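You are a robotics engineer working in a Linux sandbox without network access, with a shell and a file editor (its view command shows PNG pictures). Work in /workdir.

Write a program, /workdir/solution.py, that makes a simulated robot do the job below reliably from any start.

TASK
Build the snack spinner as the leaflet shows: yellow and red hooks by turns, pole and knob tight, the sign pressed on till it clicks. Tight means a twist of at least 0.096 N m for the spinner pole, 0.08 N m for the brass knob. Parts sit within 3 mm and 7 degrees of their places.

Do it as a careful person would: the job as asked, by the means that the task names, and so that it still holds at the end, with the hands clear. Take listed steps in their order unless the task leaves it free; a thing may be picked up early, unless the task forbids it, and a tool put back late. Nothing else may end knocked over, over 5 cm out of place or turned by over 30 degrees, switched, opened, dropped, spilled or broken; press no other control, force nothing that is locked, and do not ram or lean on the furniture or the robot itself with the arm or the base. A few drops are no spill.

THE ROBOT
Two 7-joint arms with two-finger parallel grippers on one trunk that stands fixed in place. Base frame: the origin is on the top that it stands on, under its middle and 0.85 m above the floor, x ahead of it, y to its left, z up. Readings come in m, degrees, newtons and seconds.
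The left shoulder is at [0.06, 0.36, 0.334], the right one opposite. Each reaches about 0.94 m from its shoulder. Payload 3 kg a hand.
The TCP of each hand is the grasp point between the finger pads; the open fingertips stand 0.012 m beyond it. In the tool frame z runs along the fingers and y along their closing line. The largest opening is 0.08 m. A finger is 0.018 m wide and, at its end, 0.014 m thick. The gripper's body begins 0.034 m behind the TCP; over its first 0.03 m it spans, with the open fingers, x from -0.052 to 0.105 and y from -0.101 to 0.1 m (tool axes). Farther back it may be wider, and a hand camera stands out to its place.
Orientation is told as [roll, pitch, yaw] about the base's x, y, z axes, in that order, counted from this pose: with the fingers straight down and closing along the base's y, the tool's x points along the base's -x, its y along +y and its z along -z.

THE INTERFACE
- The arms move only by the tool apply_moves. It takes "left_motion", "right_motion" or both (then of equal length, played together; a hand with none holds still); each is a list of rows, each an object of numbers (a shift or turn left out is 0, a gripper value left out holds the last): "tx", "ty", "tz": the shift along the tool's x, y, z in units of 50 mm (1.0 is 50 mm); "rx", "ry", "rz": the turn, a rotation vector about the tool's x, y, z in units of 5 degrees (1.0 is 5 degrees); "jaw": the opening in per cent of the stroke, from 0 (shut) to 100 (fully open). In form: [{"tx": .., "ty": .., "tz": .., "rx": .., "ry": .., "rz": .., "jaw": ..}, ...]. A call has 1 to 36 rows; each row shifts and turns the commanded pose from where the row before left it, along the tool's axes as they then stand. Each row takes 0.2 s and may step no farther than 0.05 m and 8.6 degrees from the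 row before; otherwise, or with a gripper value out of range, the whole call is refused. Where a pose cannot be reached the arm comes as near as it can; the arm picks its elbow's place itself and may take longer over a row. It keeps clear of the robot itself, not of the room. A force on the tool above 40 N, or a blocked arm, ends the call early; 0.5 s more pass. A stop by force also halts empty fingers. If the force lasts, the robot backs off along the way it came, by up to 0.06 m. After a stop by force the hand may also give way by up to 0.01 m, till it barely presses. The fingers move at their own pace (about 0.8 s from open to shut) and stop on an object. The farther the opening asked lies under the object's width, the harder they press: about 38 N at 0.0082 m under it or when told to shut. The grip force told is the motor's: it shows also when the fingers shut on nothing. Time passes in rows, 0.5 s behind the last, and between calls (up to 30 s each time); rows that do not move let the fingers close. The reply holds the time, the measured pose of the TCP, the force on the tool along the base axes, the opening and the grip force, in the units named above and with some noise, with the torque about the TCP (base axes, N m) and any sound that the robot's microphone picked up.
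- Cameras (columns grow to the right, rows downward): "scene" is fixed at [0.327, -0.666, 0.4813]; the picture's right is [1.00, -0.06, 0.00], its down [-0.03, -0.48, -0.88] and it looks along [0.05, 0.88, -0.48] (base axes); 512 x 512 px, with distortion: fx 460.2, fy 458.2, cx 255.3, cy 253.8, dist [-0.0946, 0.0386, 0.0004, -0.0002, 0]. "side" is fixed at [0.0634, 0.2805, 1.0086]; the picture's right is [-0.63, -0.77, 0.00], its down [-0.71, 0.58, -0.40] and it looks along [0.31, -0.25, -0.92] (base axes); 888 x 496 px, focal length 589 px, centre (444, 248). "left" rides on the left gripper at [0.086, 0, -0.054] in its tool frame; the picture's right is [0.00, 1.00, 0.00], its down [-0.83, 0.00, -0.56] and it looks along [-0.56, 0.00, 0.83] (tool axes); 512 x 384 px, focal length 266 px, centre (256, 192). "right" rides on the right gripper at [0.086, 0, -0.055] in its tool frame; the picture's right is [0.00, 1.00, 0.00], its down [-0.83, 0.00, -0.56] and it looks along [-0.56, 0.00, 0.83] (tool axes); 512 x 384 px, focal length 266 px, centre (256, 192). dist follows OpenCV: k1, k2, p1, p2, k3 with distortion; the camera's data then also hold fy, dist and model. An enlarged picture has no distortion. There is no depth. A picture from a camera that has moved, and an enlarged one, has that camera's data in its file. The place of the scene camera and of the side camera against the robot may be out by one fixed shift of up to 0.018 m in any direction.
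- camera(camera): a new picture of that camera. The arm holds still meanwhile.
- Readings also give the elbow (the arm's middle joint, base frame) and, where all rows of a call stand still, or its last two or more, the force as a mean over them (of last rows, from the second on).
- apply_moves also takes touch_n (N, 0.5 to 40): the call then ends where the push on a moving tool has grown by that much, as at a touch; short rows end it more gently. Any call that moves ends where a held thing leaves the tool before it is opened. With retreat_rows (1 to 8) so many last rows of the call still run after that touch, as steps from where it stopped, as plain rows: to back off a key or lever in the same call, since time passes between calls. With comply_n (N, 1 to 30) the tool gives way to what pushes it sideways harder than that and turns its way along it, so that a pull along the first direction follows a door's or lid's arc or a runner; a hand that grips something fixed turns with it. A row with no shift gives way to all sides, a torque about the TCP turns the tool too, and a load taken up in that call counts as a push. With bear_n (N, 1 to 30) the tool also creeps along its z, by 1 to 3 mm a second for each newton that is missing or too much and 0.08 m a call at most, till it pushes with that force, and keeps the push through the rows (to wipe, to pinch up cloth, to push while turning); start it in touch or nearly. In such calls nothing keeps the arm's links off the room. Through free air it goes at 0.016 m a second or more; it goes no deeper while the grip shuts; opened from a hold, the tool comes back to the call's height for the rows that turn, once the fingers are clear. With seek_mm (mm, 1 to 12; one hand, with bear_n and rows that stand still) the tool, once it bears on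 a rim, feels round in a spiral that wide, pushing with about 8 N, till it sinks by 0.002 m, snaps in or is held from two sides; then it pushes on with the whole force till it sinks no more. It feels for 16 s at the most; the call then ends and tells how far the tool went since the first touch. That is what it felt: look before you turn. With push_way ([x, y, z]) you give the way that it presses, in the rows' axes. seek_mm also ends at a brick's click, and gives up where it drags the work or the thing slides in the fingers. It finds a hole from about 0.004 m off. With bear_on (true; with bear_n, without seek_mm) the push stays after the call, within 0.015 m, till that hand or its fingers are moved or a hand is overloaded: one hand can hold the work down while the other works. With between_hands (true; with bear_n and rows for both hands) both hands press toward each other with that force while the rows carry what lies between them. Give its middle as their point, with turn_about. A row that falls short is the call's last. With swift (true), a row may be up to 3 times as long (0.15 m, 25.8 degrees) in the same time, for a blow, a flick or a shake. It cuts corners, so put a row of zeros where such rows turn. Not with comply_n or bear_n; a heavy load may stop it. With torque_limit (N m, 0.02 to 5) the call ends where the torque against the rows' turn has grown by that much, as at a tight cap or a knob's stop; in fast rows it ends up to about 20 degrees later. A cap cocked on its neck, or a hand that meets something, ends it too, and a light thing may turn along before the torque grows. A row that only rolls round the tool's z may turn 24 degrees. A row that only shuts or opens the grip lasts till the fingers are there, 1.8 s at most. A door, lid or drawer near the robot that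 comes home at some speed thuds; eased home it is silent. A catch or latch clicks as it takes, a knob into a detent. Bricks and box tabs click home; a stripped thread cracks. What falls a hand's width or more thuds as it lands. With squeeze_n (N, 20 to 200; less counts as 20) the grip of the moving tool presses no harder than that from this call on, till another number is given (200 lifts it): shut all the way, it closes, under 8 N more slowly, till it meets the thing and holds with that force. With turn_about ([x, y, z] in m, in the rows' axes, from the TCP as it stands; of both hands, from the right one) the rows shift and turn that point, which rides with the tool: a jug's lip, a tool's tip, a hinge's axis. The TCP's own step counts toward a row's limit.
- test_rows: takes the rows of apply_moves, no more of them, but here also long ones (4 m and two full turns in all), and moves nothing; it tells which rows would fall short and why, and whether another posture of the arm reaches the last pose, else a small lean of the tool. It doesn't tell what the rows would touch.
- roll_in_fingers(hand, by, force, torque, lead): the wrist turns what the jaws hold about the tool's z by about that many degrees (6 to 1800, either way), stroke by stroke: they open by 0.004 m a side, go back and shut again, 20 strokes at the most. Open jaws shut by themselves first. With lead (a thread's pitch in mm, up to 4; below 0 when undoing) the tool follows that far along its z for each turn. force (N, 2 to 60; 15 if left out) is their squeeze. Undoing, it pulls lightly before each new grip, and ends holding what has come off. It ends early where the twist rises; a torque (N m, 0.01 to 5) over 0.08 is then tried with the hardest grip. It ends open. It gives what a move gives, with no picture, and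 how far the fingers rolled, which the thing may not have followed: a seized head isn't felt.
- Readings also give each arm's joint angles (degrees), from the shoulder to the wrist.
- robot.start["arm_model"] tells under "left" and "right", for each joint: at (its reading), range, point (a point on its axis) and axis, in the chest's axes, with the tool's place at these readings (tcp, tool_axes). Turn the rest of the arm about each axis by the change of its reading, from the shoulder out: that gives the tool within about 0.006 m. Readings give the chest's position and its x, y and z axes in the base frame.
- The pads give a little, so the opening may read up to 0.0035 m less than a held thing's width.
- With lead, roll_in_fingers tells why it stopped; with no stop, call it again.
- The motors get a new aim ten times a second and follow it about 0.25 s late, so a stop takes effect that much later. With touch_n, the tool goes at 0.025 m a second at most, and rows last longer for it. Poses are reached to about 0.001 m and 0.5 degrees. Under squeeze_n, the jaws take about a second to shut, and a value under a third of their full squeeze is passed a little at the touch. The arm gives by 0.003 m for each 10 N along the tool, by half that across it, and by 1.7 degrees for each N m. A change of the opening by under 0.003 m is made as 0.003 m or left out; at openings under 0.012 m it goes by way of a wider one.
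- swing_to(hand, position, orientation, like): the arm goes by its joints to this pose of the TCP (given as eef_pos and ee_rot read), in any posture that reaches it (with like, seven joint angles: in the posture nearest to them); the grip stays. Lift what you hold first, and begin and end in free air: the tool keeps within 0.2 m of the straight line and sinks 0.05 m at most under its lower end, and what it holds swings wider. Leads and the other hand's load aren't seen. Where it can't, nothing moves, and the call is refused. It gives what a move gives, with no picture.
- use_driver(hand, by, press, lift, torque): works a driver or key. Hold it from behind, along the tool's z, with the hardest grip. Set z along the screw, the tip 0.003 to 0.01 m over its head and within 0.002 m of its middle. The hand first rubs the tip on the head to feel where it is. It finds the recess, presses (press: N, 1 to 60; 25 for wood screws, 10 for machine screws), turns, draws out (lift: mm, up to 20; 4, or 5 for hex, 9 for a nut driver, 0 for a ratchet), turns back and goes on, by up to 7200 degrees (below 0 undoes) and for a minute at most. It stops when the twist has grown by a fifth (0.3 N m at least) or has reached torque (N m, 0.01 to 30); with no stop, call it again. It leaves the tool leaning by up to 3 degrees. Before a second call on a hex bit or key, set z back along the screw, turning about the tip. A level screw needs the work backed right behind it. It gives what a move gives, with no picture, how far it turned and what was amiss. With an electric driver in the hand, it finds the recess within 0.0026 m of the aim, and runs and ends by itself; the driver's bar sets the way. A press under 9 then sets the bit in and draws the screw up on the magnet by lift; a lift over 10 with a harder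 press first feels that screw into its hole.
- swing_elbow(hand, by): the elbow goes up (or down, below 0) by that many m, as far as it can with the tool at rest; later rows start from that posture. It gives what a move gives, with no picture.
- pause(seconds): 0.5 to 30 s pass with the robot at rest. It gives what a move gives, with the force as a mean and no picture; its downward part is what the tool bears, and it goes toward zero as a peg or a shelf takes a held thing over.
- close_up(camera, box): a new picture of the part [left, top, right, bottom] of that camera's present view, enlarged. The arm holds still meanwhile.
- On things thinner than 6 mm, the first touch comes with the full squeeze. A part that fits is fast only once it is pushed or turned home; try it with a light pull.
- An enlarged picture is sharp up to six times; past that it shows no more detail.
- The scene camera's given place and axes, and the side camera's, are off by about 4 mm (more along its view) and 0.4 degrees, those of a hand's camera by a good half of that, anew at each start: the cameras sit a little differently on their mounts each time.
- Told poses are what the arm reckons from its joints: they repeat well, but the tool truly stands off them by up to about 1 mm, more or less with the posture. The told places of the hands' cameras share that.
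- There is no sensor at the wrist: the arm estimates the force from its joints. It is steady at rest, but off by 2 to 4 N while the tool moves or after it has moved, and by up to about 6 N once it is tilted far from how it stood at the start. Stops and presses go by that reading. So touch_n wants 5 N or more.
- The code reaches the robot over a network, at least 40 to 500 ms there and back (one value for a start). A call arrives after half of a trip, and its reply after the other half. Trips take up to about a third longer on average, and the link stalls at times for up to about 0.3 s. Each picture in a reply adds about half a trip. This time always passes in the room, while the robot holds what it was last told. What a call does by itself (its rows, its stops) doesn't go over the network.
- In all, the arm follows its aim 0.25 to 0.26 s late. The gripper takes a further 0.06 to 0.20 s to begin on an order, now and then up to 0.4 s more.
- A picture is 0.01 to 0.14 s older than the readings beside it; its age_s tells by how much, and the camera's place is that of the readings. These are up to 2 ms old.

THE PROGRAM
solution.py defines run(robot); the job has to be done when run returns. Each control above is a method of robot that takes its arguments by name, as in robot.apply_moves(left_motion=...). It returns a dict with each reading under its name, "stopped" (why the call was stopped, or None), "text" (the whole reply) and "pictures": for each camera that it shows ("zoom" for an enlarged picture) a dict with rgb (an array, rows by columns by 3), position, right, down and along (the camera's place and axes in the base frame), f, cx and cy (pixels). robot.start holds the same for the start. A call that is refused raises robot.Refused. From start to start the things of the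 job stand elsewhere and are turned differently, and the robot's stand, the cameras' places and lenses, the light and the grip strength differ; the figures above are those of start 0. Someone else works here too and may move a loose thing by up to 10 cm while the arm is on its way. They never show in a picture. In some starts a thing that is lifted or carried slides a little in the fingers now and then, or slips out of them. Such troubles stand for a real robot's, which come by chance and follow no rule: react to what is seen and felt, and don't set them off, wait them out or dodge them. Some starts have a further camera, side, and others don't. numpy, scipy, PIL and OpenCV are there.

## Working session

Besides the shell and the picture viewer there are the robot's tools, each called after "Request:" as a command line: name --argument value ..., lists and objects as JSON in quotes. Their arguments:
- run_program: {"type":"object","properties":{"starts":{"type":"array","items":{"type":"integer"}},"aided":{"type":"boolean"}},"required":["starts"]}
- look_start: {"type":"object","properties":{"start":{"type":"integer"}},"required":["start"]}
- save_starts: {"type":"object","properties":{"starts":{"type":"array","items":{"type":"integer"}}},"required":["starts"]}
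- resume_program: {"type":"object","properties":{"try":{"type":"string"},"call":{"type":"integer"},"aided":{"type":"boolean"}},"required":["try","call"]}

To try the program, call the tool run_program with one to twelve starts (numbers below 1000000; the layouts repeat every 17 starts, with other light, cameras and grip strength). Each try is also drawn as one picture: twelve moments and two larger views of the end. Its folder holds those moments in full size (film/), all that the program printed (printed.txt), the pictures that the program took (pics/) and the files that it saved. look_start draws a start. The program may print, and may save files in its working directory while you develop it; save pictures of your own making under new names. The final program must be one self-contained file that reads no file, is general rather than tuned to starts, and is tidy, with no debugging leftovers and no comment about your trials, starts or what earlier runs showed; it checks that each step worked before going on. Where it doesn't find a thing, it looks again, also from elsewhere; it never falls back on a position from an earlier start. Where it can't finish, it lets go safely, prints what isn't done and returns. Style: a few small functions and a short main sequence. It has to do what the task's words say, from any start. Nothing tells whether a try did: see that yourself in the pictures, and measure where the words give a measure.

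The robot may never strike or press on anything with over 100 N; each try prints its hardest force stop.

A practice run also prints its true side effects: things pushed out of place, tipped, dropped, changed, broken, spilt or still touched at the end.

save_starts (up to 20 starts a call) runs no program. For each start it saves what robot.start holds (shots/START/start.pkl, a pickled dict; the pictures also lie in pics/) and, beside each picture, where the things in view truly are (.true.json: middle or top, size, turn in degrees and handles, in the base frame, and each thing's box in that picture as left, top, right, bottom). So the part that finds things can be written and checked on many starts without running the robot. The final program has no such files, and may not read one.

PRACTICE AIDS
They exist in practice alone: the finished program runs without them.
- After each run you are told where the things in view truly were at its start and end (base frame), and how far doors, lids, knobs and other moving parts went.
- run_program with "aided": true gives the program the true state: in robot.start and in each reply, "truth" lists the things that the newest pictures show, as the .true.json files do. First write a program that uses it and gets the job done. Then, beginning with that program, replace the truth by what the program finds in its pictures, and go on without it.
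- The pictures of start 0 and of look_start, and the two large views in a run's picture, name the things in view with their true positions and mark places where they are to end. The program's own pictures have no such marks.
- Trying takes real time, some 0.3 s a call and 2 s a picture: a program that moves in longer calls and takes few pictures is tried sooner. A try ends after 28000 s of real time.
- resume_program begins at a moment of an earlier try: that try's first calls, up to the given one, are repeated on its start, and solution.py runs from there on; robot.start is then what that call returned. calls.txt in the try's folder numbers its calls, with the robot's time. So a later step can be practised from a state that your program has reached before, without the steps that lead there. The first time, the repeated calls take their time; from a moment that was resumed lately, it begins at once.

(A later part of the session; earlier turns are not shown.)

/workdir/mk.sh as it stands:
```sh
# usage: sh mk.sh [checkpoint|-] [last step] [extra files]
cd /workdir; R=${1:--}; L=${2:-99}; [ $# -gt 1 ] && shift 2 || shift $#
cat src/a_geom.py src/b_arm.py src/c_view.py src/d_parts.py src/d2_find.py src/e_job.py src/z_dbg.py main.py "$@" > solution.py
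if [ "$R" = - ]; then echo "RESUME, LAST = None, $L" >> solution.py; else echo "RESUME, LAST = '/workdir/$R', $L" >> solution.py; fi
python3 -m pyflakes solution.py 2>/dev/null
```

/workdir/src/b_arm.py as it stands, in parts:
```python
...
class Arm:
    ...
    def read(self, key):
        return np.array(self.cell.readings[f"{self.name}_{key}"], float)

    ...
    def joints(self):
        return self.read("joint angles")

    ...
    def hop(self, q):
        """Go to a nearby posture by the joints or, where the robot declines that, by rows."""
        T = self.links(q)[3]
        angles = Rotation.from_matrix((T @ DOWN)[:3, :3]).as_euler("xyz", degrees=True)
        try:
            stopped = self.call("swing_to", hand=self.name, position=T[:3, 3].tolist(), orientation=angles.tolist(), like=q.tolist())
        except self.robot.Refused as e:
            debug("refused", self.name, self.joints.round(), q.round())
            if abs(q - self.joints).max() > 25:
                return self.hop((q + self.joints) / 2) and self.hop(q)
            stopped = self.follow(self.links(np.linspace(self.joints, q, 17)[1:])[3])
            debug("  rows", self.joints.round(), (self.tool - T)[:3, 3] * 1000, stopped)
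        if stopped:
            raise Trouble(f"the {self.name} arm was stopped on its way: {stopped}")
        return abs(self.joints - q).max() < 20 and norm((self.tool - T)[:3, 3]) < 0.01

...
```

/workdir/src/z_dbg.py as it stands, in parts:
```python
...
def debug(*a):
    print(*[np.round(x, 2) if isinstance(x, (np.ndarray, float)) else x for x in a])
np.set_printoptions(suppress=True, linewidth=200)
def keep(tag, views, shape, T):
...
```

Request:
run_program --starts '[34,35,36,37,38,39,40,41,42]'

```text
start 34: the program ran to its end; ended at 81 s after 58 calls; force stops 0; side effects: none; picture: runs/047_start34/film.png
truly, at the start (base frame, m): spinner foot middle [0.313, 0.119, 0.018], turned -63.0 degrees; bearing ring middle [0.206, -0.225, 0.004], turned 179.0 degrees; spinner hub middle [0.375, -0.047, 0.019], turned -83.0 degrees; yellow hook middle [0.245, 0.354, 0.023], turned -90.0 degrees; yellow hook middle [0.285, 0.354, 0.023], turned -90.0 degrees; red hook middle [0.325, 0.354, 0.023], turned -90.0 degrees; red hook middle [0.365, 0.354, 0.023], turned -90.0 degrees; yellow hook middle [0.405, 0.354, 0.023], turned -90.0 degrees; red hook middle [0.445, 0.354, 0.023], turned -90.0 degrees; spinner pole middle [0.392, -0.176, 0.106], turned -88.0 degrees; brass knob middle [0.23, 0.065, 0.013], turned 87.0 degrees; snack sign middle [0.45, -0.128, 0.042], turned -88.0 degrees; spinner leaflet middle [0.613, 0.038, 0.133], turned -94.0 degrees; hook board middle [0.345, 0.35, 0.011], turned -90.0 degrees; right curtain middle [0.176, 0.723, 0.359], slid to 0.6446 (shut 0.0, open 0.806); bean packet middle [0.18, 0.59, 0.06], turned -90.0 degrees
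truly, at the end (base frame, m): spinner foot middle [0.313, 0.119, 0.018], turned -63.0 degrees; bearing ring middle [0.206, -0.225, 0.004], turned 179.0 degrees; spinner hub middle [0.375, -0.047, 0.019], turned -83.0 degrees; yellow hook middle [0.245, 0.354, 0.023], turned -90.0 degrees; yellow hook middle [0.285, 0.354, 0.023], turned -90.0 degrees; red hook middle [0.325, 0.354, 0.023], turned -90.0 degrees; red hook middle [0.365, 0.354, 0.023], turned -90.0 degrees; yellow hook middle [0.405, 0.354, 0.023], turned -90.0 degrees; red hook middle [0.445, 0.354, 0.023], turned -90.0 degrees; spinner pole middle [0.392, -0.176, 0.106], turned -88.0 degrees; brass knob middle [0.23, 0.065, 0.013], turned 87.0 degrees; snack sign middle [0.45, -0.128, 0.042], turned -88.0 degrees; crown cap middle [0.392, -0.351, 0.273], turned -76.0 degrees; crown cap middle [0.421, -0.485, 0.273], turned -98.0 degrees; crown cap middle [0.49, -0.343, 0.273], turned -52.0 degrees; crown cap middle [0.513, -0.463, 0.273], turned -112.0 degrees
truly, parts that move: right curtain slides from 0 (shut) to 806 (open) mm: 644.6 at the start, 644.6 to 644.6 on the way, 644.6 at the end; ring pull turns from 0 (shut) to 85 (open) degrees: -0 at the start, -0 to -0 on the way, -0 at the end
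cal right 0.75 [ 1.75 -0.07 -1.61] [ 0.07  0.03 -0.03]
cal left 0.78 [-0.58 -0.15  0.75] [0.05 0.02 0.14]
refused left [-11. -23.  11. 148.   5.  55.  -4.] [  0. -60.   0. 125.   0.  85. -45.]
refused left [ -5. -41.   5. 136.   2.  70. -24.] [  0. -60.   0. 125.   0.  85. -45.]
  rows [  2. -60.  -1. 125.  -1.  85. -44.] [-1.15  1.1  -0.44] None
  look leaflet [0.64] [590.  37. 131.   0.]
  look spinner foot [0.63] [314. 118.  18.   0.]
  look hub [1.05] [376. -48.  18.  17.]
  look sign [0.74] [ 452. -129.   39.    1.]
  look brass knob [0.52] [232.  62.  17.  90.]
  look spinner pole [0.42 0.21 0.2  0.19 0.13 0.21 0.16 0.24 0.16 0.08 0.16 0.12 0.15 0.12] [ 391. -175.  104.    2.]
  look bearing ring [0.65] [ 207. -225.    7.    0.]
refused right [ 30. -16.   3. 125.  15.  93.  31.] [  0. -60.   0. 125.   0.  85. -45.]
refused right [ 15. -38.   2. 125.   8.  89.  -7.] [  0. -60.   0. 125.   0.  85. -45.]
  look yellow hook [0.62 0.6  0.53] [245. 355.  21.   1.] [285. 355.  22.   1.] [406. 355.  21.   0.]
  look red hook [0.18 0.19 0.53 0.1  0.13 0.59 0.12 0.56] [326. 355.  22.   0.] [446. 355.  21.   1.] [366. 355.  20.   2.]
room [array([ 0.6  , -0.318,  0.14 ]), array([0.678, 0.032, 0.086]), array([0.595, 0.523, 1.   ])]
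== checkpoint 0 call 51 t 46.6
DONE
refused left [  5. -29.   3. 136.   5.  99.   7.] [  0. -60.   0. 125.   0.  85. -45.]

start 35: the program ran to its end; ended at 83 s after 50 calls; force stops 0; side effects: none; picture: runs/047_start35/film.png
truly, at the start (base frame, m): spinner foot middle [0.318, 0.19, 0.018], turned -133.0 degrees; bearing ring middle [0.436, -0.129, 0.004], turned 89.0 degrees; spinner hub middle [0.354, -0.007, 0.021], turned -93.0 degrees; yellow hook middle [0.242, 0.452, 0.023], turned -89.0 degrees; yellow hook middle [0.282, 0.452, 0.023], turned -89.0 degrees; red hook middle [0.322, 0.453, 0.023], turned -89.0 degrees; red hook middle [0.362, 0.453, 0.023], turned -89.0 degrees; yellow hook middle [0.402, 0.454, 0.023], turned -89.0 degrees; red hook middle [0.442, 0.454, 0.023], turned -89.0 degrees; spinner pole middle [0.381, -0.078, 0.106], turned -93.0 degrees; brass knob middle [0.292, -0.096, 0.023], turned -43.0 degrees; snack sign middle [0.443, -0.036, 0.042], turned -93.0 degrees; spinner leaflet middle [0.638, 0.128, 0.133], turned -90.0 degrees; hook board middle [0.342, 0.449, 0.011], turned -89.0 degrees; crown cap middle [0.49, -0.243, 0.273], turned -52.0 degrees; crown cap middle [0.392, -0.251, 0.273], turned -76.0 degrees
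truly, at the end (base frame, m): spinner foot middle [0.318, 0.19, 0.018], turned -133.0 degrees; bearing ring middle [0.436, -0.129, 0.004], turned 89.0 degrees; spinner hub middle [0.354, -0.007, 0.021], turned -93.0 degrees; yellow hook middle [0.242, 0.452, 0.023], turned -89.0 degrees; yellow hook middle [0.282, 0.452, 0.023], turned -89.0 degrees; red hook middle [0.322, 0.453, 0.023], turned -89.0 degrees; red hook middle [0.362, 0.453, 0.023], turned -89.0 degrees; yellow hook middle [0.402, 0.454, 0.023], turned -89.0 degrees; red hook middle [0.442, 0.454, 0.023], turned -89.0 degrees; spinner pole middle [0.381, -0.078, 0.106], turned -93.0 degrees; brass knob middle [0.292, -0.096, 0.023], turned -43.0 degrees; snack sign middle [0.443, -0.036, 0.042], turned -93.0 degrees; crown cap middle [0.421, -0.385, 0.273], turned -98.0 degrees; crown cap middle [0.392, -0.251, 0.273], turned -76.0 degrees; crown cap middle [0.513, -0.363, 0.273], turned -112.0 degrees; crown cap middle [0.49, -0.243, 0.273], turned -52.0 degrees
truly, parts that move: ring pull turns from 0 (shut) to 85 (open) degrees: -0 at the start, -0 to -0 on the way, -0 at the end
cal right 0.77 [ 1.72 -0.25  0.95] [0.03 0.04 0.03]
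cal left 0.79 [ 1.66  1.13 -1.01] [ 0.03 -0.1  -0.17]
  look leaflet [0.68] [614. 128. 131.   0.]
  look spinner foot [0.59] [318. 192.  18.   0.]
  look hub [1.06] [353.  -7.  21.   0.]
  look sign [0.75] [443. -36.  39.   1.]
  look brass knob [0.29 0.27 0.24]
  look spinner pole [0.59] [380. -79. 104.   0.]
  look bearing ring [0.66] [ 435. -129.    6.    1.]
refused right [ 27. -16.   6. 125.  16.  93.  30.] [  0. -60.   0. 125.   0.  85. -45.]
refused right [ 13. -38.   3. 125.   8.  89.  -8.] [  0. -60.   0. 125.   0.  85. -45.]
  look brass knob [0.14 0.17 0.17 0.17 0.11 0.18 0.86] [ 292. -101.   18.   90.]
  look yellow hook [0.64 0.63 0.63] [284. 452.  22.   0.] [404. 454.  21.   1.] [244. 452.  22.   0.]
  look red hook [0.59 0.14 0.6  0.65] [324. 453.  21.   1.] [364. 453.  22.   1.] [444. 454.  21.   1.]
room [array([ 0.6  , -0.216,  0.14 ]), array([0.702, 0.128, 0.086]), array([0.595, 0.621, 1.   ])]
== checkpoint 0 call 45 t 54.6
DONE
refused left [  5. -29.   3. 136.   5.  99.   7.] [  0. -60.   0. 125.   0.  85. -45.]

start 36: the program ran to its end; ended at 81 s after 56 calls; force stops 0; side effects: none; picture: runs/047_start36/film.png
truly, at the start (base frame, m): spinner foot middle [0.274, 0.155, 0.018], turned 177.0 degrees; bearing ring middle [0.293, -0.091, 0.009], turned 74.0 degrees; spinner hub middle [0.393, -0.091, 0.019], turned 65.0 degrees; yellow hook middle [0.245, 0.354, 0.023], turned -90.0 degrees; yellow hook middle [0.285, 0.354, 0.023], turned -90.0 degrees; red hook middle [0.325, 0.354, 0.023], turned -90.0 degrees; red hook middle [0.365, 0.354, 0.023], turned -90.0 degrees; yellow hook middle [0.405, 0.354, 0.023], turned -90.0 degrees; red hook middle [0.445, 0.354, 0.023], turned -90.0 degrees; spinner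 pole middle [0.401, -0.218, 0.106], turned -87.0 degrees; brass knob middle [0.307, -0.162, 0.023], turned 85.0 degrees; snack sign middle [0.459, -0.17, 0.042], turned -87.0 degrees; spinner leaflet middle [0.613, 0.165, 0.133], turned -88.0 degrees; hook board middle [0.345, 0.35, 0.011], turned -90.0 degrees; right curtain middle [0.175, 0.723, 0.359], slid to 0.6446 (shut 0.0, open 0.806); bean packet middle [0.18, 0.59, 0.06], turned -90.0 degrees
truly, at the end (base frame, m): spinner foot middle [0.274, 0.155, 0.018], turned 177.0 degrees; bearing ring middle [0.293, -0.091, 0.009], turned 74.0 degrees; spinner hub middle [0.393, -0.091, 0.019], turned 65.0 degrees; yellow hook middle [0.245, 0.354, 0.023], turned -90.0 degrees; yellow hook middle [0.285, 0.354, 0.023], turned -90.0 degrees; red hook middle [0.325, 0.354, 0.023], turned -90.0 degrees; red hook middle [0.365, 0.354, 0.023], turned -90.0 degrees; yellow hook middle [0.405, 0.354, 0.023], turned -90.0 degrees; red hook middle [0.445, 0.354, 0.023], turned -90.0 degrees; spinner pole middle [0.401, -0.218, 0.106], turned -87.0 degrees; brass knob middle [0.307, -0.162, 0.023], turned 85.0 degrees; snack sign middle [0.459, -0.17, 0.042], turned -87.0 degrees; crown cap middle [0.392, -0.351, 0.273], turned -76.0 degrees; crown cap middle [0.49, -0.343, 0.273], turned -52.0 degrees; crown cap middle [0.513, -0.463, 0.273], turned -112.0 degrees
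truly, parts that move: right curtain slides from 0 (shut) to 806 (open) mm: 644.6 at the start, 644.6 to 644.6 on the way, 644.6 at the end; ring pull turns from 0 (shut) to 85 (open) degrees: -0 at the start, -0 to -0 on the way, -0 at the end
cal right 0.83 [ 2.29  0.49 -5.59] [-0.04  0.   -0.06]
cal left 0.82 [ 0.99  2.06 -0.14] [ 0.04 -0.04 -0.09]
refused left [-11. -28.  11. 153.   6.  55.  -5.] [  0. -60.   0. 125.   0.  85. -45.]
  look leaflet [0.65] [587. 165. 131.   0.]
  look spinner foot [0.57] [273. 156.  18.   0.]
  look hub [1.14] [391. -90.  19.  17.]
  look sign [0.81] [ 459. -169.   38.    1.]
  look brass knob [0.6] [ 306. -162.   19.   92.]
  look spinner pole [0.24 0.25 0.23 0.45 0.2  0.21 0.15 0.15 0.21 0.15 0.03 0.12 0.18 0.2 ] [ 400. -217.  104.    1.]
  look bearing ring [0.76] [292. -90.   9.  25.]
refused right [ 27. -16.   6. 125.  16.  94.  30.] [  0. -60.   0. 125.   0.  85. -45.]
refused right [ 14. -38.   3. 125.   8.  89.  -7.] [  0. -60.   0. 125.   0.  85. -45.]
  look yellow hook [0.51 0.59 0.58] [284. 354.  23.   1.] [405. 354.  22.   1.] [244. 354.  22.   1.]
  look red hook [0.18 0.18 0.26 0.12 0.55 0.56 0.58] [445. 354.  20.   2.] [324. 354.  22.   1.] [365. 354.  20.   1.]
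room [array([ 0.6  , -0.319,  0.14 ]), array([0.675, 0.169, 0.086]), array([0.595, 0.523, 1.   ])]
== checkpoint 0 call 50 t 46.6
DONE
refused left [  4. -29.   4. 136.   5.  99.   7.] [  0. -60.   0. 125.   0.  85. -45.]

start 37: the program ran to its end; ended at 72 s after 43 calls; force stops 0; side effects: none; picture: runs/047_start37/film.png
truly, at the start (base frame, m): spinner foot middle [0.274, 0.104, 0.018], turned -131.0 degrees; bearing ring middle [0.259, -0.153, 0.014], turned 135.0 degrees; spinner hub middle [0.356, -0.095, 0.021], turned -87.0 degrees; yellow hook middle [0.245, 0.354, 0.023], turned -90.0 degrees; yellow hook middle [0.285, 0.354, 0.023], turned -90.0 degrees; red hook middle [0.325, 0.354, 0.023], turned -90.0 degrees; red hook middle [0.365, 0.354, 0.023], turned -90.0 degrees; yellow hook middle [0.405, 0.354, 0.023], turned -90.0 degrees; red hook middle [0.445, 0.354, 0.023], turned -90.0 degrees; spinner pole middle [0.389, -0.163, 0.106], turned -87.0 degrees; brass knob middle [0.325, -0.174, 0.023], turned 39.0 degrees; snack sign middle [0.447, -0.115, 0.042], turned -87.0 degrees; spinner leaflet middle [0.62, 0.066, 0.133], turned -88.0 degrees; hook board middle [0.345, 0.35, 0.011], turned -90.0 degrees; bean packet middle [0.18, 0.59, 0.06], turned -90.0 degrees; crown cap middle [0.49, -0.343, 0.273], turned -52.0 degrees
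truly, at the end (base frame, m): spinner foot middle [0.274, 0.104, 0.018], turned -131.0 degrees; bearing ring middle [0.259, -0.153, 0.014], turned 135.0 degrees; spinner hub middle [0.356, -0.095, 0.021], turned -87.0 degrees; yellow hook middle [0.245, 0.354, 0.023], turned -90.0 degrees; yellow hook middle [0.285, 0.354, 0.023], turned -90.0 degrees; red hook middle [0.325, 0.354, 0.023], turned -90.0 degrees; red hook middle [0.365, 0.354, 0.023], turned -90.0 degrees; yellow hook middle [0.405, 0.354, 0.023], turned -90.0 degrees; red hook middle [0.445, 0.354, 0.023], turned -90.0 degrees; spinner pole middle [0.389, -0.163, 0.106], turned -87.0 degrees; brass knob middle [0.325, -0.174, 0.023], turned 39.0 degrees; snack sign middle [0.447, -0.115, 0.042], turned -87.0 degrees; crown cap middle [0.392, -0.351, 0.273], turned -76.0 degrees; crown cap middle [0.421, -0.485, 0.273], turned -98.0 degrees; crown cap middle [0.49, -0.343, 0.273], turned -52.0 degrees; crown cap middle [0.513, -0.463, 0.273], turned -112.0 degrees
truly, parts that move: ring pull turns from 0 (shut) to 85 (open) degrees: -0 at the start, -0 to -0 on the way, -0 at the end
cal right 0.75 [ 0.12 -0.58  3.52] [ 0.01  0.02 -0.02]
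cal left 0.78 [-1.25  0.14 -0.56] [ 0.04 -0.03  0.01]
  look leaflet [0.67] [595.  66. 131.   0.]
  look spinner foot [0.68] [272. 105.  18.   0.]
  look hub [1.05] [355. -94.  21.   0.]
  look sign [0.77] [ 447. -114.   38.    1.]
  look brass knob [0.62] [ 324. -174.   20.   90.]
  look spinner pole [0.57] [ 388. -162.  105.    0.]
  look bearing ring [0.68] [ 257. -153.   10.   10.]
refused right [ 27. -16.   6. 125.  16.  93.  30.] [  0. -60.   0. 125.   0.  85. -45.]
refused right [ 14. -38.   3. 125.   8.  89.  -8.] [  0. -60.   0. 125.   0.  85. -45.]
  look yellow hook [0.54 0.6  0.58] [285. 354.  23.   0.] [406. 354.  21.   1.] [245. 355.  19.   1.]
  look red hook [0.15 0.15 0.11 0.59 0.1  0.55 0.2  0.11 0.58] [365. 354.  21.   1.] [446. 354.  21.   2.] [325. 354.  22.   0.]
room [array([ 0.6  , -0.315,  0.14 ]), array([0.683, 0.07 , 0.086]), array([0.595, 0.523, 1.   ])]
== checkpoint 0 call 38 t 35.8
DONE
refused left [  5. -29.   3. 136.   5.  99.   7.] [  0. -60.   0. 125.   0.  85. -45.]

start 38: the program ran to its end; ended at 87 s after 48 calls; force stops 0; side effects: none; picture: runs/047_start38/film.png
truly, at the start (base frame, m): spinner foot middle [0.362, 0.116, 0.018], turned -107.0 degrees; bearing ring middle [0.221, -0.169, 0.014], turned -156.0 degrees; spinner hub middle [0.203, -0.088, 0.017], turned 90.0 degrees; yellow hook middle [0.256, 0.337, 0.023], turned -78.0 degrees; yellow hook middle [0.295, 0.345, 0.023], turned -78.0 degrees; red hook middle [0.334, 0.354, 0.023], turned -78.0 degrees; red hook middle [0.373, 0.362, 0.023], turned -78.0 degrees; yellow hook middle [0.413, 0.371, 0.023], turned -78.0 degrees; red hook middle [0.452, 0.379, 0.023], turned -78.0 degrees; spinner pole middle [0.375, -0.185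, 0.106], turned -90.0 degrees; brass knob middle [0.289, -0.17, 0.023], turned 116.0 degrees; snack sign middle [0.435, -0.14, 0.042], turned -90.0 degrees; spinner leaflet middle [0.626, 0.098, 0.133], turned -90.0 degrees; hook board middle [0.355, 0.354, 0.011], turned -78.0 degrees; crown cap middle [0.49, -0.343, 0.273], turned -52.0 degrees; right curtain middle [0.176, 0.723, 0.359], slid to 0.6446 (shut 0.0, open 0.806)
truly, at the end (base frame, m): spinner foot middle [0.362, 0.116, 0.018], turned -107.0 degrees; bearing ring middle [0.221, -0.169, 0.014], turned -156.0 degrees; spinner hub middle [0.203, -0.088, 0.017], turned 90.0 degrees; yellow hook middle [0.256, 0.337, 0.023], turned -78.0 degrees; yellow hook middle [0.295, 0.345, 0.023], turned -78.0 degrees; red hook middle [0.334, 0.354, 0.023], turned -78.0 degrees; red hook middle [0.373, 0.362, 0.023], turned -78.0 degrees; yellow hook middle [0.413, 0.371, 0.023], turned -78.0 degrees; red hook middle [0.452, 0.379, 0.023], turned -78.0 degrees; spinner pole middle [0.375, -0.185, 0.106], turned -90.0 degrees; brass knob middle [0.289, -0.17, 0.023], turned 116.0 degrees; snack sign middle [0.435, -0.14, 0.042], turned -90.0 degrees; crown cap middle [0.392, -0.351, 0.273], turned -76.0 degrees; crown cap middle [0.49, -0.343, 0.273], turned -52.0 degrees; crown cap middle [0.513, -0.463, 0.273], turned -112.0 degrees
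truly, parts that move: right curtain slides from 0 (shut) to 806 (open) mm: 644.6 at the start, 644.6 to 644.6 on the way, 644.6 at the end; ring pull turns from 0 (shut) to 85 (open) degrees: -0 at the start, -0 to -0 on the way, -0 at the end
cal right 0.81 [-1.26  0.9  -2.55] [0.03 0.08 0.16]
cal left 0.82 [ 1.17  1.63 -1.12] [0.02 0.17 0.35]
  look leaflet [0.69] [602.  97. 131.   0.]
  look spinner foot [0.72] [363. 115.  18.   0.]
  look hub [1.1] [203. -89.  17.  13.]
  look sign [0.74] [ 436. -141.   40.    1.]
  look brass knob [0.63] [ 289. -171.   17.   91.]
  look spinner pole [0.18 0.24 0.53] [ 375. -186.  106.    0.]
  look bearing ring [0.69] [ 221. -170.   12.    0.]
refused right [ 30. -16.   4. 125.  15.  93.  31.] [  0. -60.   0. 125.   0.  85. -45.]
refused right [ 15. -38.   2. 125.   8.  89.  -7.] [  0. -60.   0. 125.   0.  85. -45.]
  look yellow hook [0.54 0.44 0.53 0.12 0.08 0.08] [295. 346.  22.   0.] [412. 371.  21.   1.] [255. 338.  19.   1.]
  look red hook [0.16 0.19 0.25 0.45 0.13 0.48 0.1  0.41 0.13] [334. 355.  22.   1.] [373. 363.  24.   1.] [452. 380.  20.   1.]
room [array([ 0.6  , -0.316,  0.14 ]), array([0.69 , 0.097, 0.086]), array([0.595, 0.526, 1.   ])]
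== checkpoint 0 call 43 t 41.5
DONE
refused left [  5. -29.   3. 136.   5.  99.   7.] [  0. -60.   0. 125.   0.  85. -45.]

start 39: the program ran to its end; ended at 86 s after 55 calls; force stops 0; side effects: none; picture: runs/047_start39/film.png
truly, at the start (base frame, m): spinner foot middle [0.273, 0.144, 0.018], turned 2.0 degrees; bearing ring middle [0.222, -0.131, 0.014], turned -147.0 degrees; spinner hub middle [0.326, -0.095, 0.019], turned 64.0 degrees; yellow hook middle [0.25, 0.355, 0.023], turned -90.0 degrees; yellow hook middle [0.29, 0.356, 0.023], turned -90.0 degrees; red hook middle [0.33, 0.356, 0.023], turned -90.0 degrees; red hook middle [0.37, 0.356, 0.023], turned -90.0 degrees; yellow hook middle [0.41, 0.356, 0.023], turned -90.0 degrees; red hook middle [0.45, 0.356, 0.023], turned -90.0 degrees; spinner pole middle [0.372, -0.218, 0.106], turned -85.0 degrees; snack sign middle [0.428, -0.168, 0.042], turned -85.0 degrees; spinner leaflet middle [0.628, 0.091, 0.133], turned -90.0 degrees; right curtain middle [0.176, 0.723, 0.359], slid to 0.6446 (shut 0.0, open 0.806); bean packet middle [0.18, 0.59, 0.06], turned -90.0 degrees; hook board middle [0.35, 0.352, 0.011], turned -90.0 degrees; crown cap middle [0.49, -0.343, 0.273], turned -52.0 degrees
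truly, at the end (base frame, m): spinner foot middle [0.273, 0.144, 0.018], turned 2.0 degrees; bearing ring middle [0.222, -0.131, 0.014], turned -147.0 degrees; spinner hub middle [0.326, -0.095, 0.019], turned 64.0 degrees; yellow hook middle [0.25, 0.355, 0.023], turned -90.0 degrees; yellow hook middle [0.29, 0.356, 0.023], turned -90.0 degrees; red hook middle [0.33, 0.356, 0.023], turned -90.0 degrees; red hook middle [0.37, 0.356, 0.023], turned -90.0 degrees; yellow hook middle [0.41, 0.356, 0.023], turned -90.0 degrees; red hook middle [0.45, 0.356, 0.023], turned -90.0 degrees; spinner pole middle [0.372, -0.218, 0.106], turned -85.0 degrees; snack sign middle [0.428, -0.168, 0.042], turned -85.0 degrees; crown cap middle [0.392, -0.351, 0.273], turned -76.0 degrees; crown cap middle [0.421, -0.485, 0.273], turned -98.0 degrees; crown cap middle [0.49, -0.343, 0.273], turned -52.0 degrees; crown cap middle [0.513, -0.463, 0.273], turned -112.0 degrees
truly, parts that move: right curtain slides from 0 (shut) to 806 (open) mm: 644.6 at the start, 644.6 to 644.6 on the way, 644.6 at the end; ring pull turns from 0 (shut) to 85 (open) degrees: -0 at the start, -0 to -0 on the way, -0 at the end
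cal right 0.76 [ 2.42 -0.18  3.76] [0.03 0.07 0.08]
cal left 0.87 [ 1.48  2.82 -7.16] [0.05 0.   0.01]
  look leaflet [0.66] [605.  88. 131.   0.]
  look spinner foot [0.65] [275. 144.  18.   0.]
  look hub [1.09] [327. -96.  19.  18.]
  look sign [0.77] [ 429. -169.   40.    1.]
  look brass knob [0.58] [  95. -204.   17.   92.]
  look spinner pole [0.26 0.22 0.2  0.04 0.46 0.16 0.17 0.13 0.15 0.11 0.13 0.2  0.14 0.17] [ 373. -219.  105.    0.]
  look bearing ring [0.65] [ 221. -132.    8.   13.]
refused right [ 27. -16.   7. 125.  16.  93.  30.] [  0. -60.   0. 125.   0.  85. -45.]
refused right [ 13. -38.   3. 125.   8.  89.  -8.] [  0. -60.   0. 125.   0.  85. -45.]
  look yellow hook [0.58 0.57 0.43 0.16 0.09] [289. 356.  24.   0.] [410. 357.  21.   1.] [249. 358.  20.   1.]
  look red hook [0.18 0.16 0.1  0.59 0.53 0.52] [450. 357.  21.   1.] [329. 358.  19.   1.] [370. 357.  19.   1.]
room [array([ 0.6  , -0.319,  0.14 ]), array([0.693, 0.088, 0.086]), array([0.595, 0.526, 1.   ])]
== checkpoint 0 call 50 t 49.5
DONE
refused left [  5. -29.   3. 136.   5.  99.   7.] [  0. -60.   0. 125.   0.  85. -45.]

start 40: the program ran to its end; ended at 81 s after 49 calls; force stops 0; side effects: none; picture: runs/047_start40/film.png
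truly, at the start (base frame, m): spinner foot middle [0.325, 0.109, 0.018], turned -14.0 degrees; bearing ring middle [0.233, -0.132, 0.014], turned -75.0 degrees; spinner hub middle [0.321, -0.07, 0.02], turned 97.0 degrees; yellow hook middle [0.25, 0.372, 0.023], turned -98.0 degrees; yellow hook middle [0.289, 0.367, 0.023], turned -98.0 degrees; red hook middle [0.329, 0.361, 0.023], turned -98.0 degrees; red hook middle [0.369, 0.356, 0.023], turned -98.0 degrees; yellow hook middle [0.408, 0.35, 0.023], turned -98.0 degrees; red hook middle [0.448, 0.345, 0.023], turned -98.0 degrees; spinner pole middle [0.382, -0.195, 0.106], turned -89.0 degrees; brass knob middle [0.248, -0.218, 0.023], turned -101.0 degrees; snack sign middle [0.441, -0.148, 0.042], turned -89.0 degrees; spinner leaflet middle [0.634, 0.108, 0.133], turned -92.0 degrees; hook board middle [0.348, 0.354, 0.011], turned -98.0 degrees; bean packet middle [0.18, 0.59, 0.06], turned -90.0 degrees; crown cap middle [0.49, -0.343, 0.273], turned -52.0 degrees
truly, at the end (base frame, m): spinner foot middle [0.325, 0.109, 0.018], turned -14.0 degrees; bearing ring middle [0.233, -0.132, 0.014], turned -75.0 degrees; spinner hub middle [0.321, -0.07, 0.02], turned 97.0 degrees; yellow hook middle [0.25, 0.372, 0.023], turned -98.0 degrees; yellow hook middle [0.289, 0.367, 0.023], turned -98.0 degrees; red hook middle [0.329, 0.361, 0.023], turned -98.0 degrees; red hook middle [0.369, 0.356, 0.023], turned -98.0 degrees; yellow hook middle [0.408, 0.35, 0.023], turned -98.0 degrees; red hook middle [0.448, 0.345, 0.023], turned -98.0 degrees; spinner pole middle [0.382, -0.195, 0.106], turned -89.0 degrees; brass knob middle [0.248, -0.218, 0.023], turned -101.0 degrees; snack sign middle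 [0.441, -0.148, 0.042], turned -89.0 degrees; crown cap middle [0.392, -0.351, 0.273], turned -76.0 degrees; crown cap middle [0.421, -0.485, 0.273], turned -98.0 degrees; crown cap middle [0.49, -0.343, 0.273], turned -52.0 degrees; crown cap middle [0.513, -0.463, 0.273], turned -112.0 degrees
truly, parts that move: ring pull turns from 0 (shut) to 85 (open) degrees: -0 at the start, -0 to -0 on the way, -0 at the end
cal right 0.78 [ 1.91 -0.58 -0.95] [0.04 0.08 0.17]
cal left 0.83 [ 1.14  1.13 -1.42] [-0.05 -0.01  0.05]
refused left [ -5. -39.   5. 166.   4.  52.  -3.] [  0. -60.   0. 125.   0.  85. -45.]
  look leaflet [0.7] [609. 111. 131.   0.]
  look spinner foot [0.71] [324. 111.  18.   0.]
  look hub [1.17] [321. -69.  19.  18.]
  look sign [0.82] [ 441. -147.   39.    1.]
  look brass knob [0.86] [ 247. -218.   18.   91.]
  look spinner pole [0.26 0.27 0.52] [ 381. -194.  105.    0.]
  look bearing ring [0.67] [ 231. -132.   10.   10.]
refused right [ 27. -16.   6. 125.  16.  93.  30.] [  0. -60.   0. 125.   0.  85. -45.]
refused right [ 14. -38.   3. 125.   8.  89.  -7.] [  0. -60.   0. 125.   0.  85. -45.]
  look yellow hook [0.57 0.59 0.49 0.14 0.07 0.09 0.05] [407. 350.  21.   1.] [287. 367.  22.   0.] [248. 372.  23.   1.]
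  look red hook [0.17 0.18 0.15 0.55 0.21 0.53 0.58] [447. 345.  20.   1.] [367. 356.  21.   0.] [327. 361.  22.   1.]
room [array([ 0.6  , -0.313,  0.14 ]), array([0.697, 0.107, 0.086]), array([0.595, 0.527, 1.   ])]
== checkpoint 0 call 43 t 40.5
DONE
refused left [  5. -29.   3. 136.   5.  99.   7.] [  0. -60.   0. 125.   0.  85. -45.]

start 41: the program ran to its end; ended at 64 s after 42 calls; force stops 0; side effects: none; picture: runs/047_start41/film.png
truly, at the start (base frame, m): spinner foot middle [0.258, 0.218, 0.018], turned -128.0 degrees; bearing ring middle [0.42, 0.04, 0.004], turned -160.0 degrees; spinner hub middle [0.325, -0.119, 0.021], turned -16.0 degrees; yellow hook middle [0.263, 0.446, 0.023], turned -82.0 degrees; yellow hook middle [0.303, 0.451, 0.023], turned -82.0 degrees; red hook middle [0.342, 0.457, 0.023], turned -82.0 degrees; red hook middle [0.382, 0.462, 0.023], turned -82.0 degrees; yellow hook middle [0.422, 0.467, 0.023], turned -82.0 degrees; red hook middle [0.461, 0.472, 0.023], turned -82.0 degrees; spinner pole middle [0.387, -0.125, 0.106], turned -92.0 degrees; brass knob middle [0.259, -0.014, 0.023], turned 169.0 degrees; snack sign middle [0.449, -0.083, 0.042], turned -92.0 degrees; spinner leaflet middle [0.634, 0.208, 0.133], turned -88.0 degrees; hook board middle [0.363, 0.455, 0.011], turned -82.0 degrees; crown cap middle [0.49, -0.243, 0.273], turned -52.0 degrees; pole board middle [0.359, -0.079, 0.011], turned -92.0 degrees
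truly, at the end (base frame, m): spinner foot middle [0.258, 0.218, 0.018], turned -128.0 degrees; bearing ring middle [0.42, 0.04, 0.004], turned -160.0 degrees; spinner hub middle [0.325, -0.119, 0.021], turned -16.0 degrees; yellow hook middle [0.263, 0.446, 0.023], turned -82.0 degrees; yellow hook middle [0.303, 0.451, 0.023], turned -82.0 degrees; red hook middle [0.342, 0.457, 0.023], turned -82.0 degrees; red hook middle [0.382, 0.462, 0.023], turned -82.0 degrees; yellow hook middle [0.422, 0.467, 0.023], turned -82.0 degrees; red hook middle [0.461, 0.472, 0.023], turned -82.0 degrees; spinner pole middle [0.387, -0.125, 0.106], turned -92.0 degrees; brass knob middle [0.259, -0.014, 0.023], turned 169.0 degrees; snack sign middle [0.449, -0.083, 0.042], turned -92.0 degrees; crown cap middle [0.421, -0.385, 0.273], turned -98.0 degrees; crown cap middle [0.392, -0.251, 0.273], turned -76.0 degrees; crown cap middle [0.513, -0.363, 0.273], turned -112.0 degrees; crown cap middle [0.49, -0.243, 0.273], turned -52.0 degrees
truly, parts that move: ring pull turns from 0 (shut) to 85 (open) degrees: -0 at the start, -0 to -0 on the way, -0 at the end
cal right 0.81 [-1.43  0.1   1.44] [0.04 0.07 0.17]
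cal left 0.79 [ 0.85  0.37 -2.06] [0.03 0.01 0.13]
refused left [-12. -25.  11. 145.   5.  60.  -4.] [  0. -60.   0. 125.   0.  85. -45.]
  look leaflet [0.62] [609. 208. 131.   0.]
  look spinner foot [0.58] [257. 218.  18.   0.]
  look hub [1.17] [ 324. -119.   20.    0.]
  look sign [0.69] [448. -82.  41.   1.]
  look brass knob [0.56] [257. -13.  19.  85.]
  look spinner pole [0.27 0.3  0.55] [ 386. -125.  105.    0.]
  look bearing ring [0.67] [418.  40.   7.   1.]
refused right [ 26. -16.   7. 125.  16.  94.  30.] [  0. -60.   0. 125.   0.  85. -45.]
refused right [ 13. -38.   4. 125.   8.  89.  -8.] [  0. -60.   0. 125.   0.  85. -45.]
  look yellow hook [0.63 0.61 0.58] [264. 445.  23.   0.] [304. 451.  21.   1.] [423. 467.  21.   1.]
  look red hook [0.15 0.59 0.59 0.59] [383. 461.  22.   1.] [463. 472.  22.   1.] [344. 456.  21.   1.]
room [array([ 0.6  , -0.217,  0.14 ]), array([0.696, 0.211, 0.086]), array([0.595, 0.627, 1.   ])]
== checkpoint 0 call 36 t 37.4
DONE
refused left [  4. -29.   4. 136.   5.  99.   7.] [  0. -60.   0. 125.   0.  85. -45.]

start 42: the program ran to its end; ended at 74 s after 44 calls; force stops 0; side effects: none; picture: runs/047_start42/film.png
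truly, at the start (base frame, m): spinner foot middle [0.362, 0.165, 0.018], turned -113.0 degrees; bearing ring middle [0.231, -0.117, 0.011], turned 74.0 degrees; spinner hub middle [0.36, -0.027, 0.021], turned -138.0 degrees; yellow hook middle [0.257, 0.397, 0.023], turned -85.0 degrees; yellow hook middle [0.297, 0.4, 0.023], turned -85.0 degrees; red hook middle [0.336, 0.403, 0.023], turned -85.0 degrees; red hook middle [0.376, 0.406, 0.023], turned -85.0 degrees; yellow hook middle [0.416, 0.41, 0.023], turned -85.0 degrees; red hook middle [0.456, 0.413, 0.023], turned -85.0 degrees; spinner pole middle [0.391, -0.139, 0.106], turned -93.0 degrees; brass knob middle [0.277, -0.077, 0.023], turned 0.0 degrees; snack sign middle [0.454, -0.098, 0.042], turned -93.0 degrees; spinner leaflet middle [0.613, 0.112, 0.133], turned -92.0 degrees; hook board middle [0.357, 0.401, 0.011], turned -85.0 degrees; bean packet middle [0.18, 0.64, 0.06], turned -90.0 degrees; pole board middle [0.364, -0.092, 0.011], turned -93.0 degrees
truly, at the end (base frame, m): spinner foot middle [0.362, 0.165, 0.018], turned -113.0 degrees; bearing ring middle [0.231, -0.117, 0.011], turned 74.0 degrees; spinner hub middle [0.36, -0.027, 0.021], turned -138.0 degrees; yellow hook middle [0.257, 0.397, 0.023], turned -85.0 degrees; yellow hook middle [0.297, 0.4, 0.023], turned -85.0 degrees; red hook middle [0.336, 0.403, 0.023], turned -85.0 degrees; red hook middle [0.376, 0.406, 0.023], turned -85.0 degrees; yellow hook middle [0.416, 0.41, 0.023], turned -85.0 degrees; red hook middle [0.456, 0.413, 0.023], turned -85.0 degrees; spinner pole middle [0.391, -0.139, 0.106], turned -93.0 degrees; brass knob middle [0.277, -0.077, 0.023], turned 0.0 degrees; snack sign middle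 [0.454, -0.098, 0.042], turned -93.0 degrees; crown cap middle [0.392, -0.301, 0.273], turned -76.0 degrees; crown cap middle [0.421, -0.435, 0.273], turned -98.0 degrees; crown cap middle [0.49, -0.293, 0.273], turned -52.0 degrees; crown cap middle [0.513, -0.413, 0.273], turned -112.0 degrees
truly, parts that move: ring pull turns from 0 (shut) to 85 (open) degrees: -0 at the start, -0 to -0 on the way, -0 at the end
cal right 0.76 [-0.43 -3.83  0.54] [0.01 0.12 0.24]
cal left 0.85 [ 0.6  -1.15 -3.05] [0.07 0.06 0.05]
  look leaflet [0.65] [588. 114. 131.   0.]
  look spinner foot [0.57] [362. 167.  18.   0.]
  look hub [1.1] [360. -26.  21.   0.]
  look sign [0.78] [455. -97.  39.   1.]
  look brass knob [0.64] [277. -76.  18.  90.]
  look spinner pole [0.57] [ 391. -138.  104.    0.]
  look bearing ring [0.74] [ 231. -116.   11.   33.]
refused right [ 31. -16.   3. 125.  15.  93.  31.] [  0. -60.   0. 125.   0.  85. -45.]
refused right [ 15. -38.   2. 125.   7.  89.  -7.] [  0. -60.   0. 125.   0.  85. -45.]
  look yellow hook [0.57 0.42 0.59 0.14 0.08 0.07 0.08 0.05] [416. 408.  21.   1.] [296. 399.  21.   0.] [256. 395.  22.   1.]
  look red hook [0.15 0.21 0.54 0.58 0.57] [456. 411.  21.   1.] [376. 405.  21.   1.] [336. 401.  22.   1.]
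room [array([ 0.6  , -0.265,  0.14 ]), array([0.676, 0.111, 0.086]), array([0.595, 0.572, 1.   ])]
== checkpoint 0 call 39 t 36.2
DONE
refused left [  5. -29.   4. 136.   5.  99.   7.] [  0. -60.   0. 125.   0.  85. -45.]
```

```bash
cd /workdir && python3 - <<'EOF'
p='src/z_dbg.py'; s=open(p).read()
s=s.replace('''    print(*[np.round(x, 2) if isinstance(x, (np.ndarray, float)) else x for x in a])
''','''    with open('log.txt', 'a') as f: _print(*[np.round(x, 2) if isinstance(x, (np.ndarray, float)) else x for x in a], file=f)
_print = print
def print(*a, **k):
    _print(*a, **k); debug('!!', *a)
''')
open(p,'w').write(s)
p='src/b_arm.py'; s=open(p).read()
s=s.replace('''            debug("refused", self.name, self.joints.round(), q.round())
''','').replace('''            debug("  rows", self.joints.round(), (self.tool - T)[:3, 3] * 1000, stopped)
''','').replace("except self.robot.Refused as e:","except self.robot.Refused:")
open(p,'w').write(s)
EOF
sh mk.sh - 0; python3 -c "import solution"
```

```text
(no output)
```

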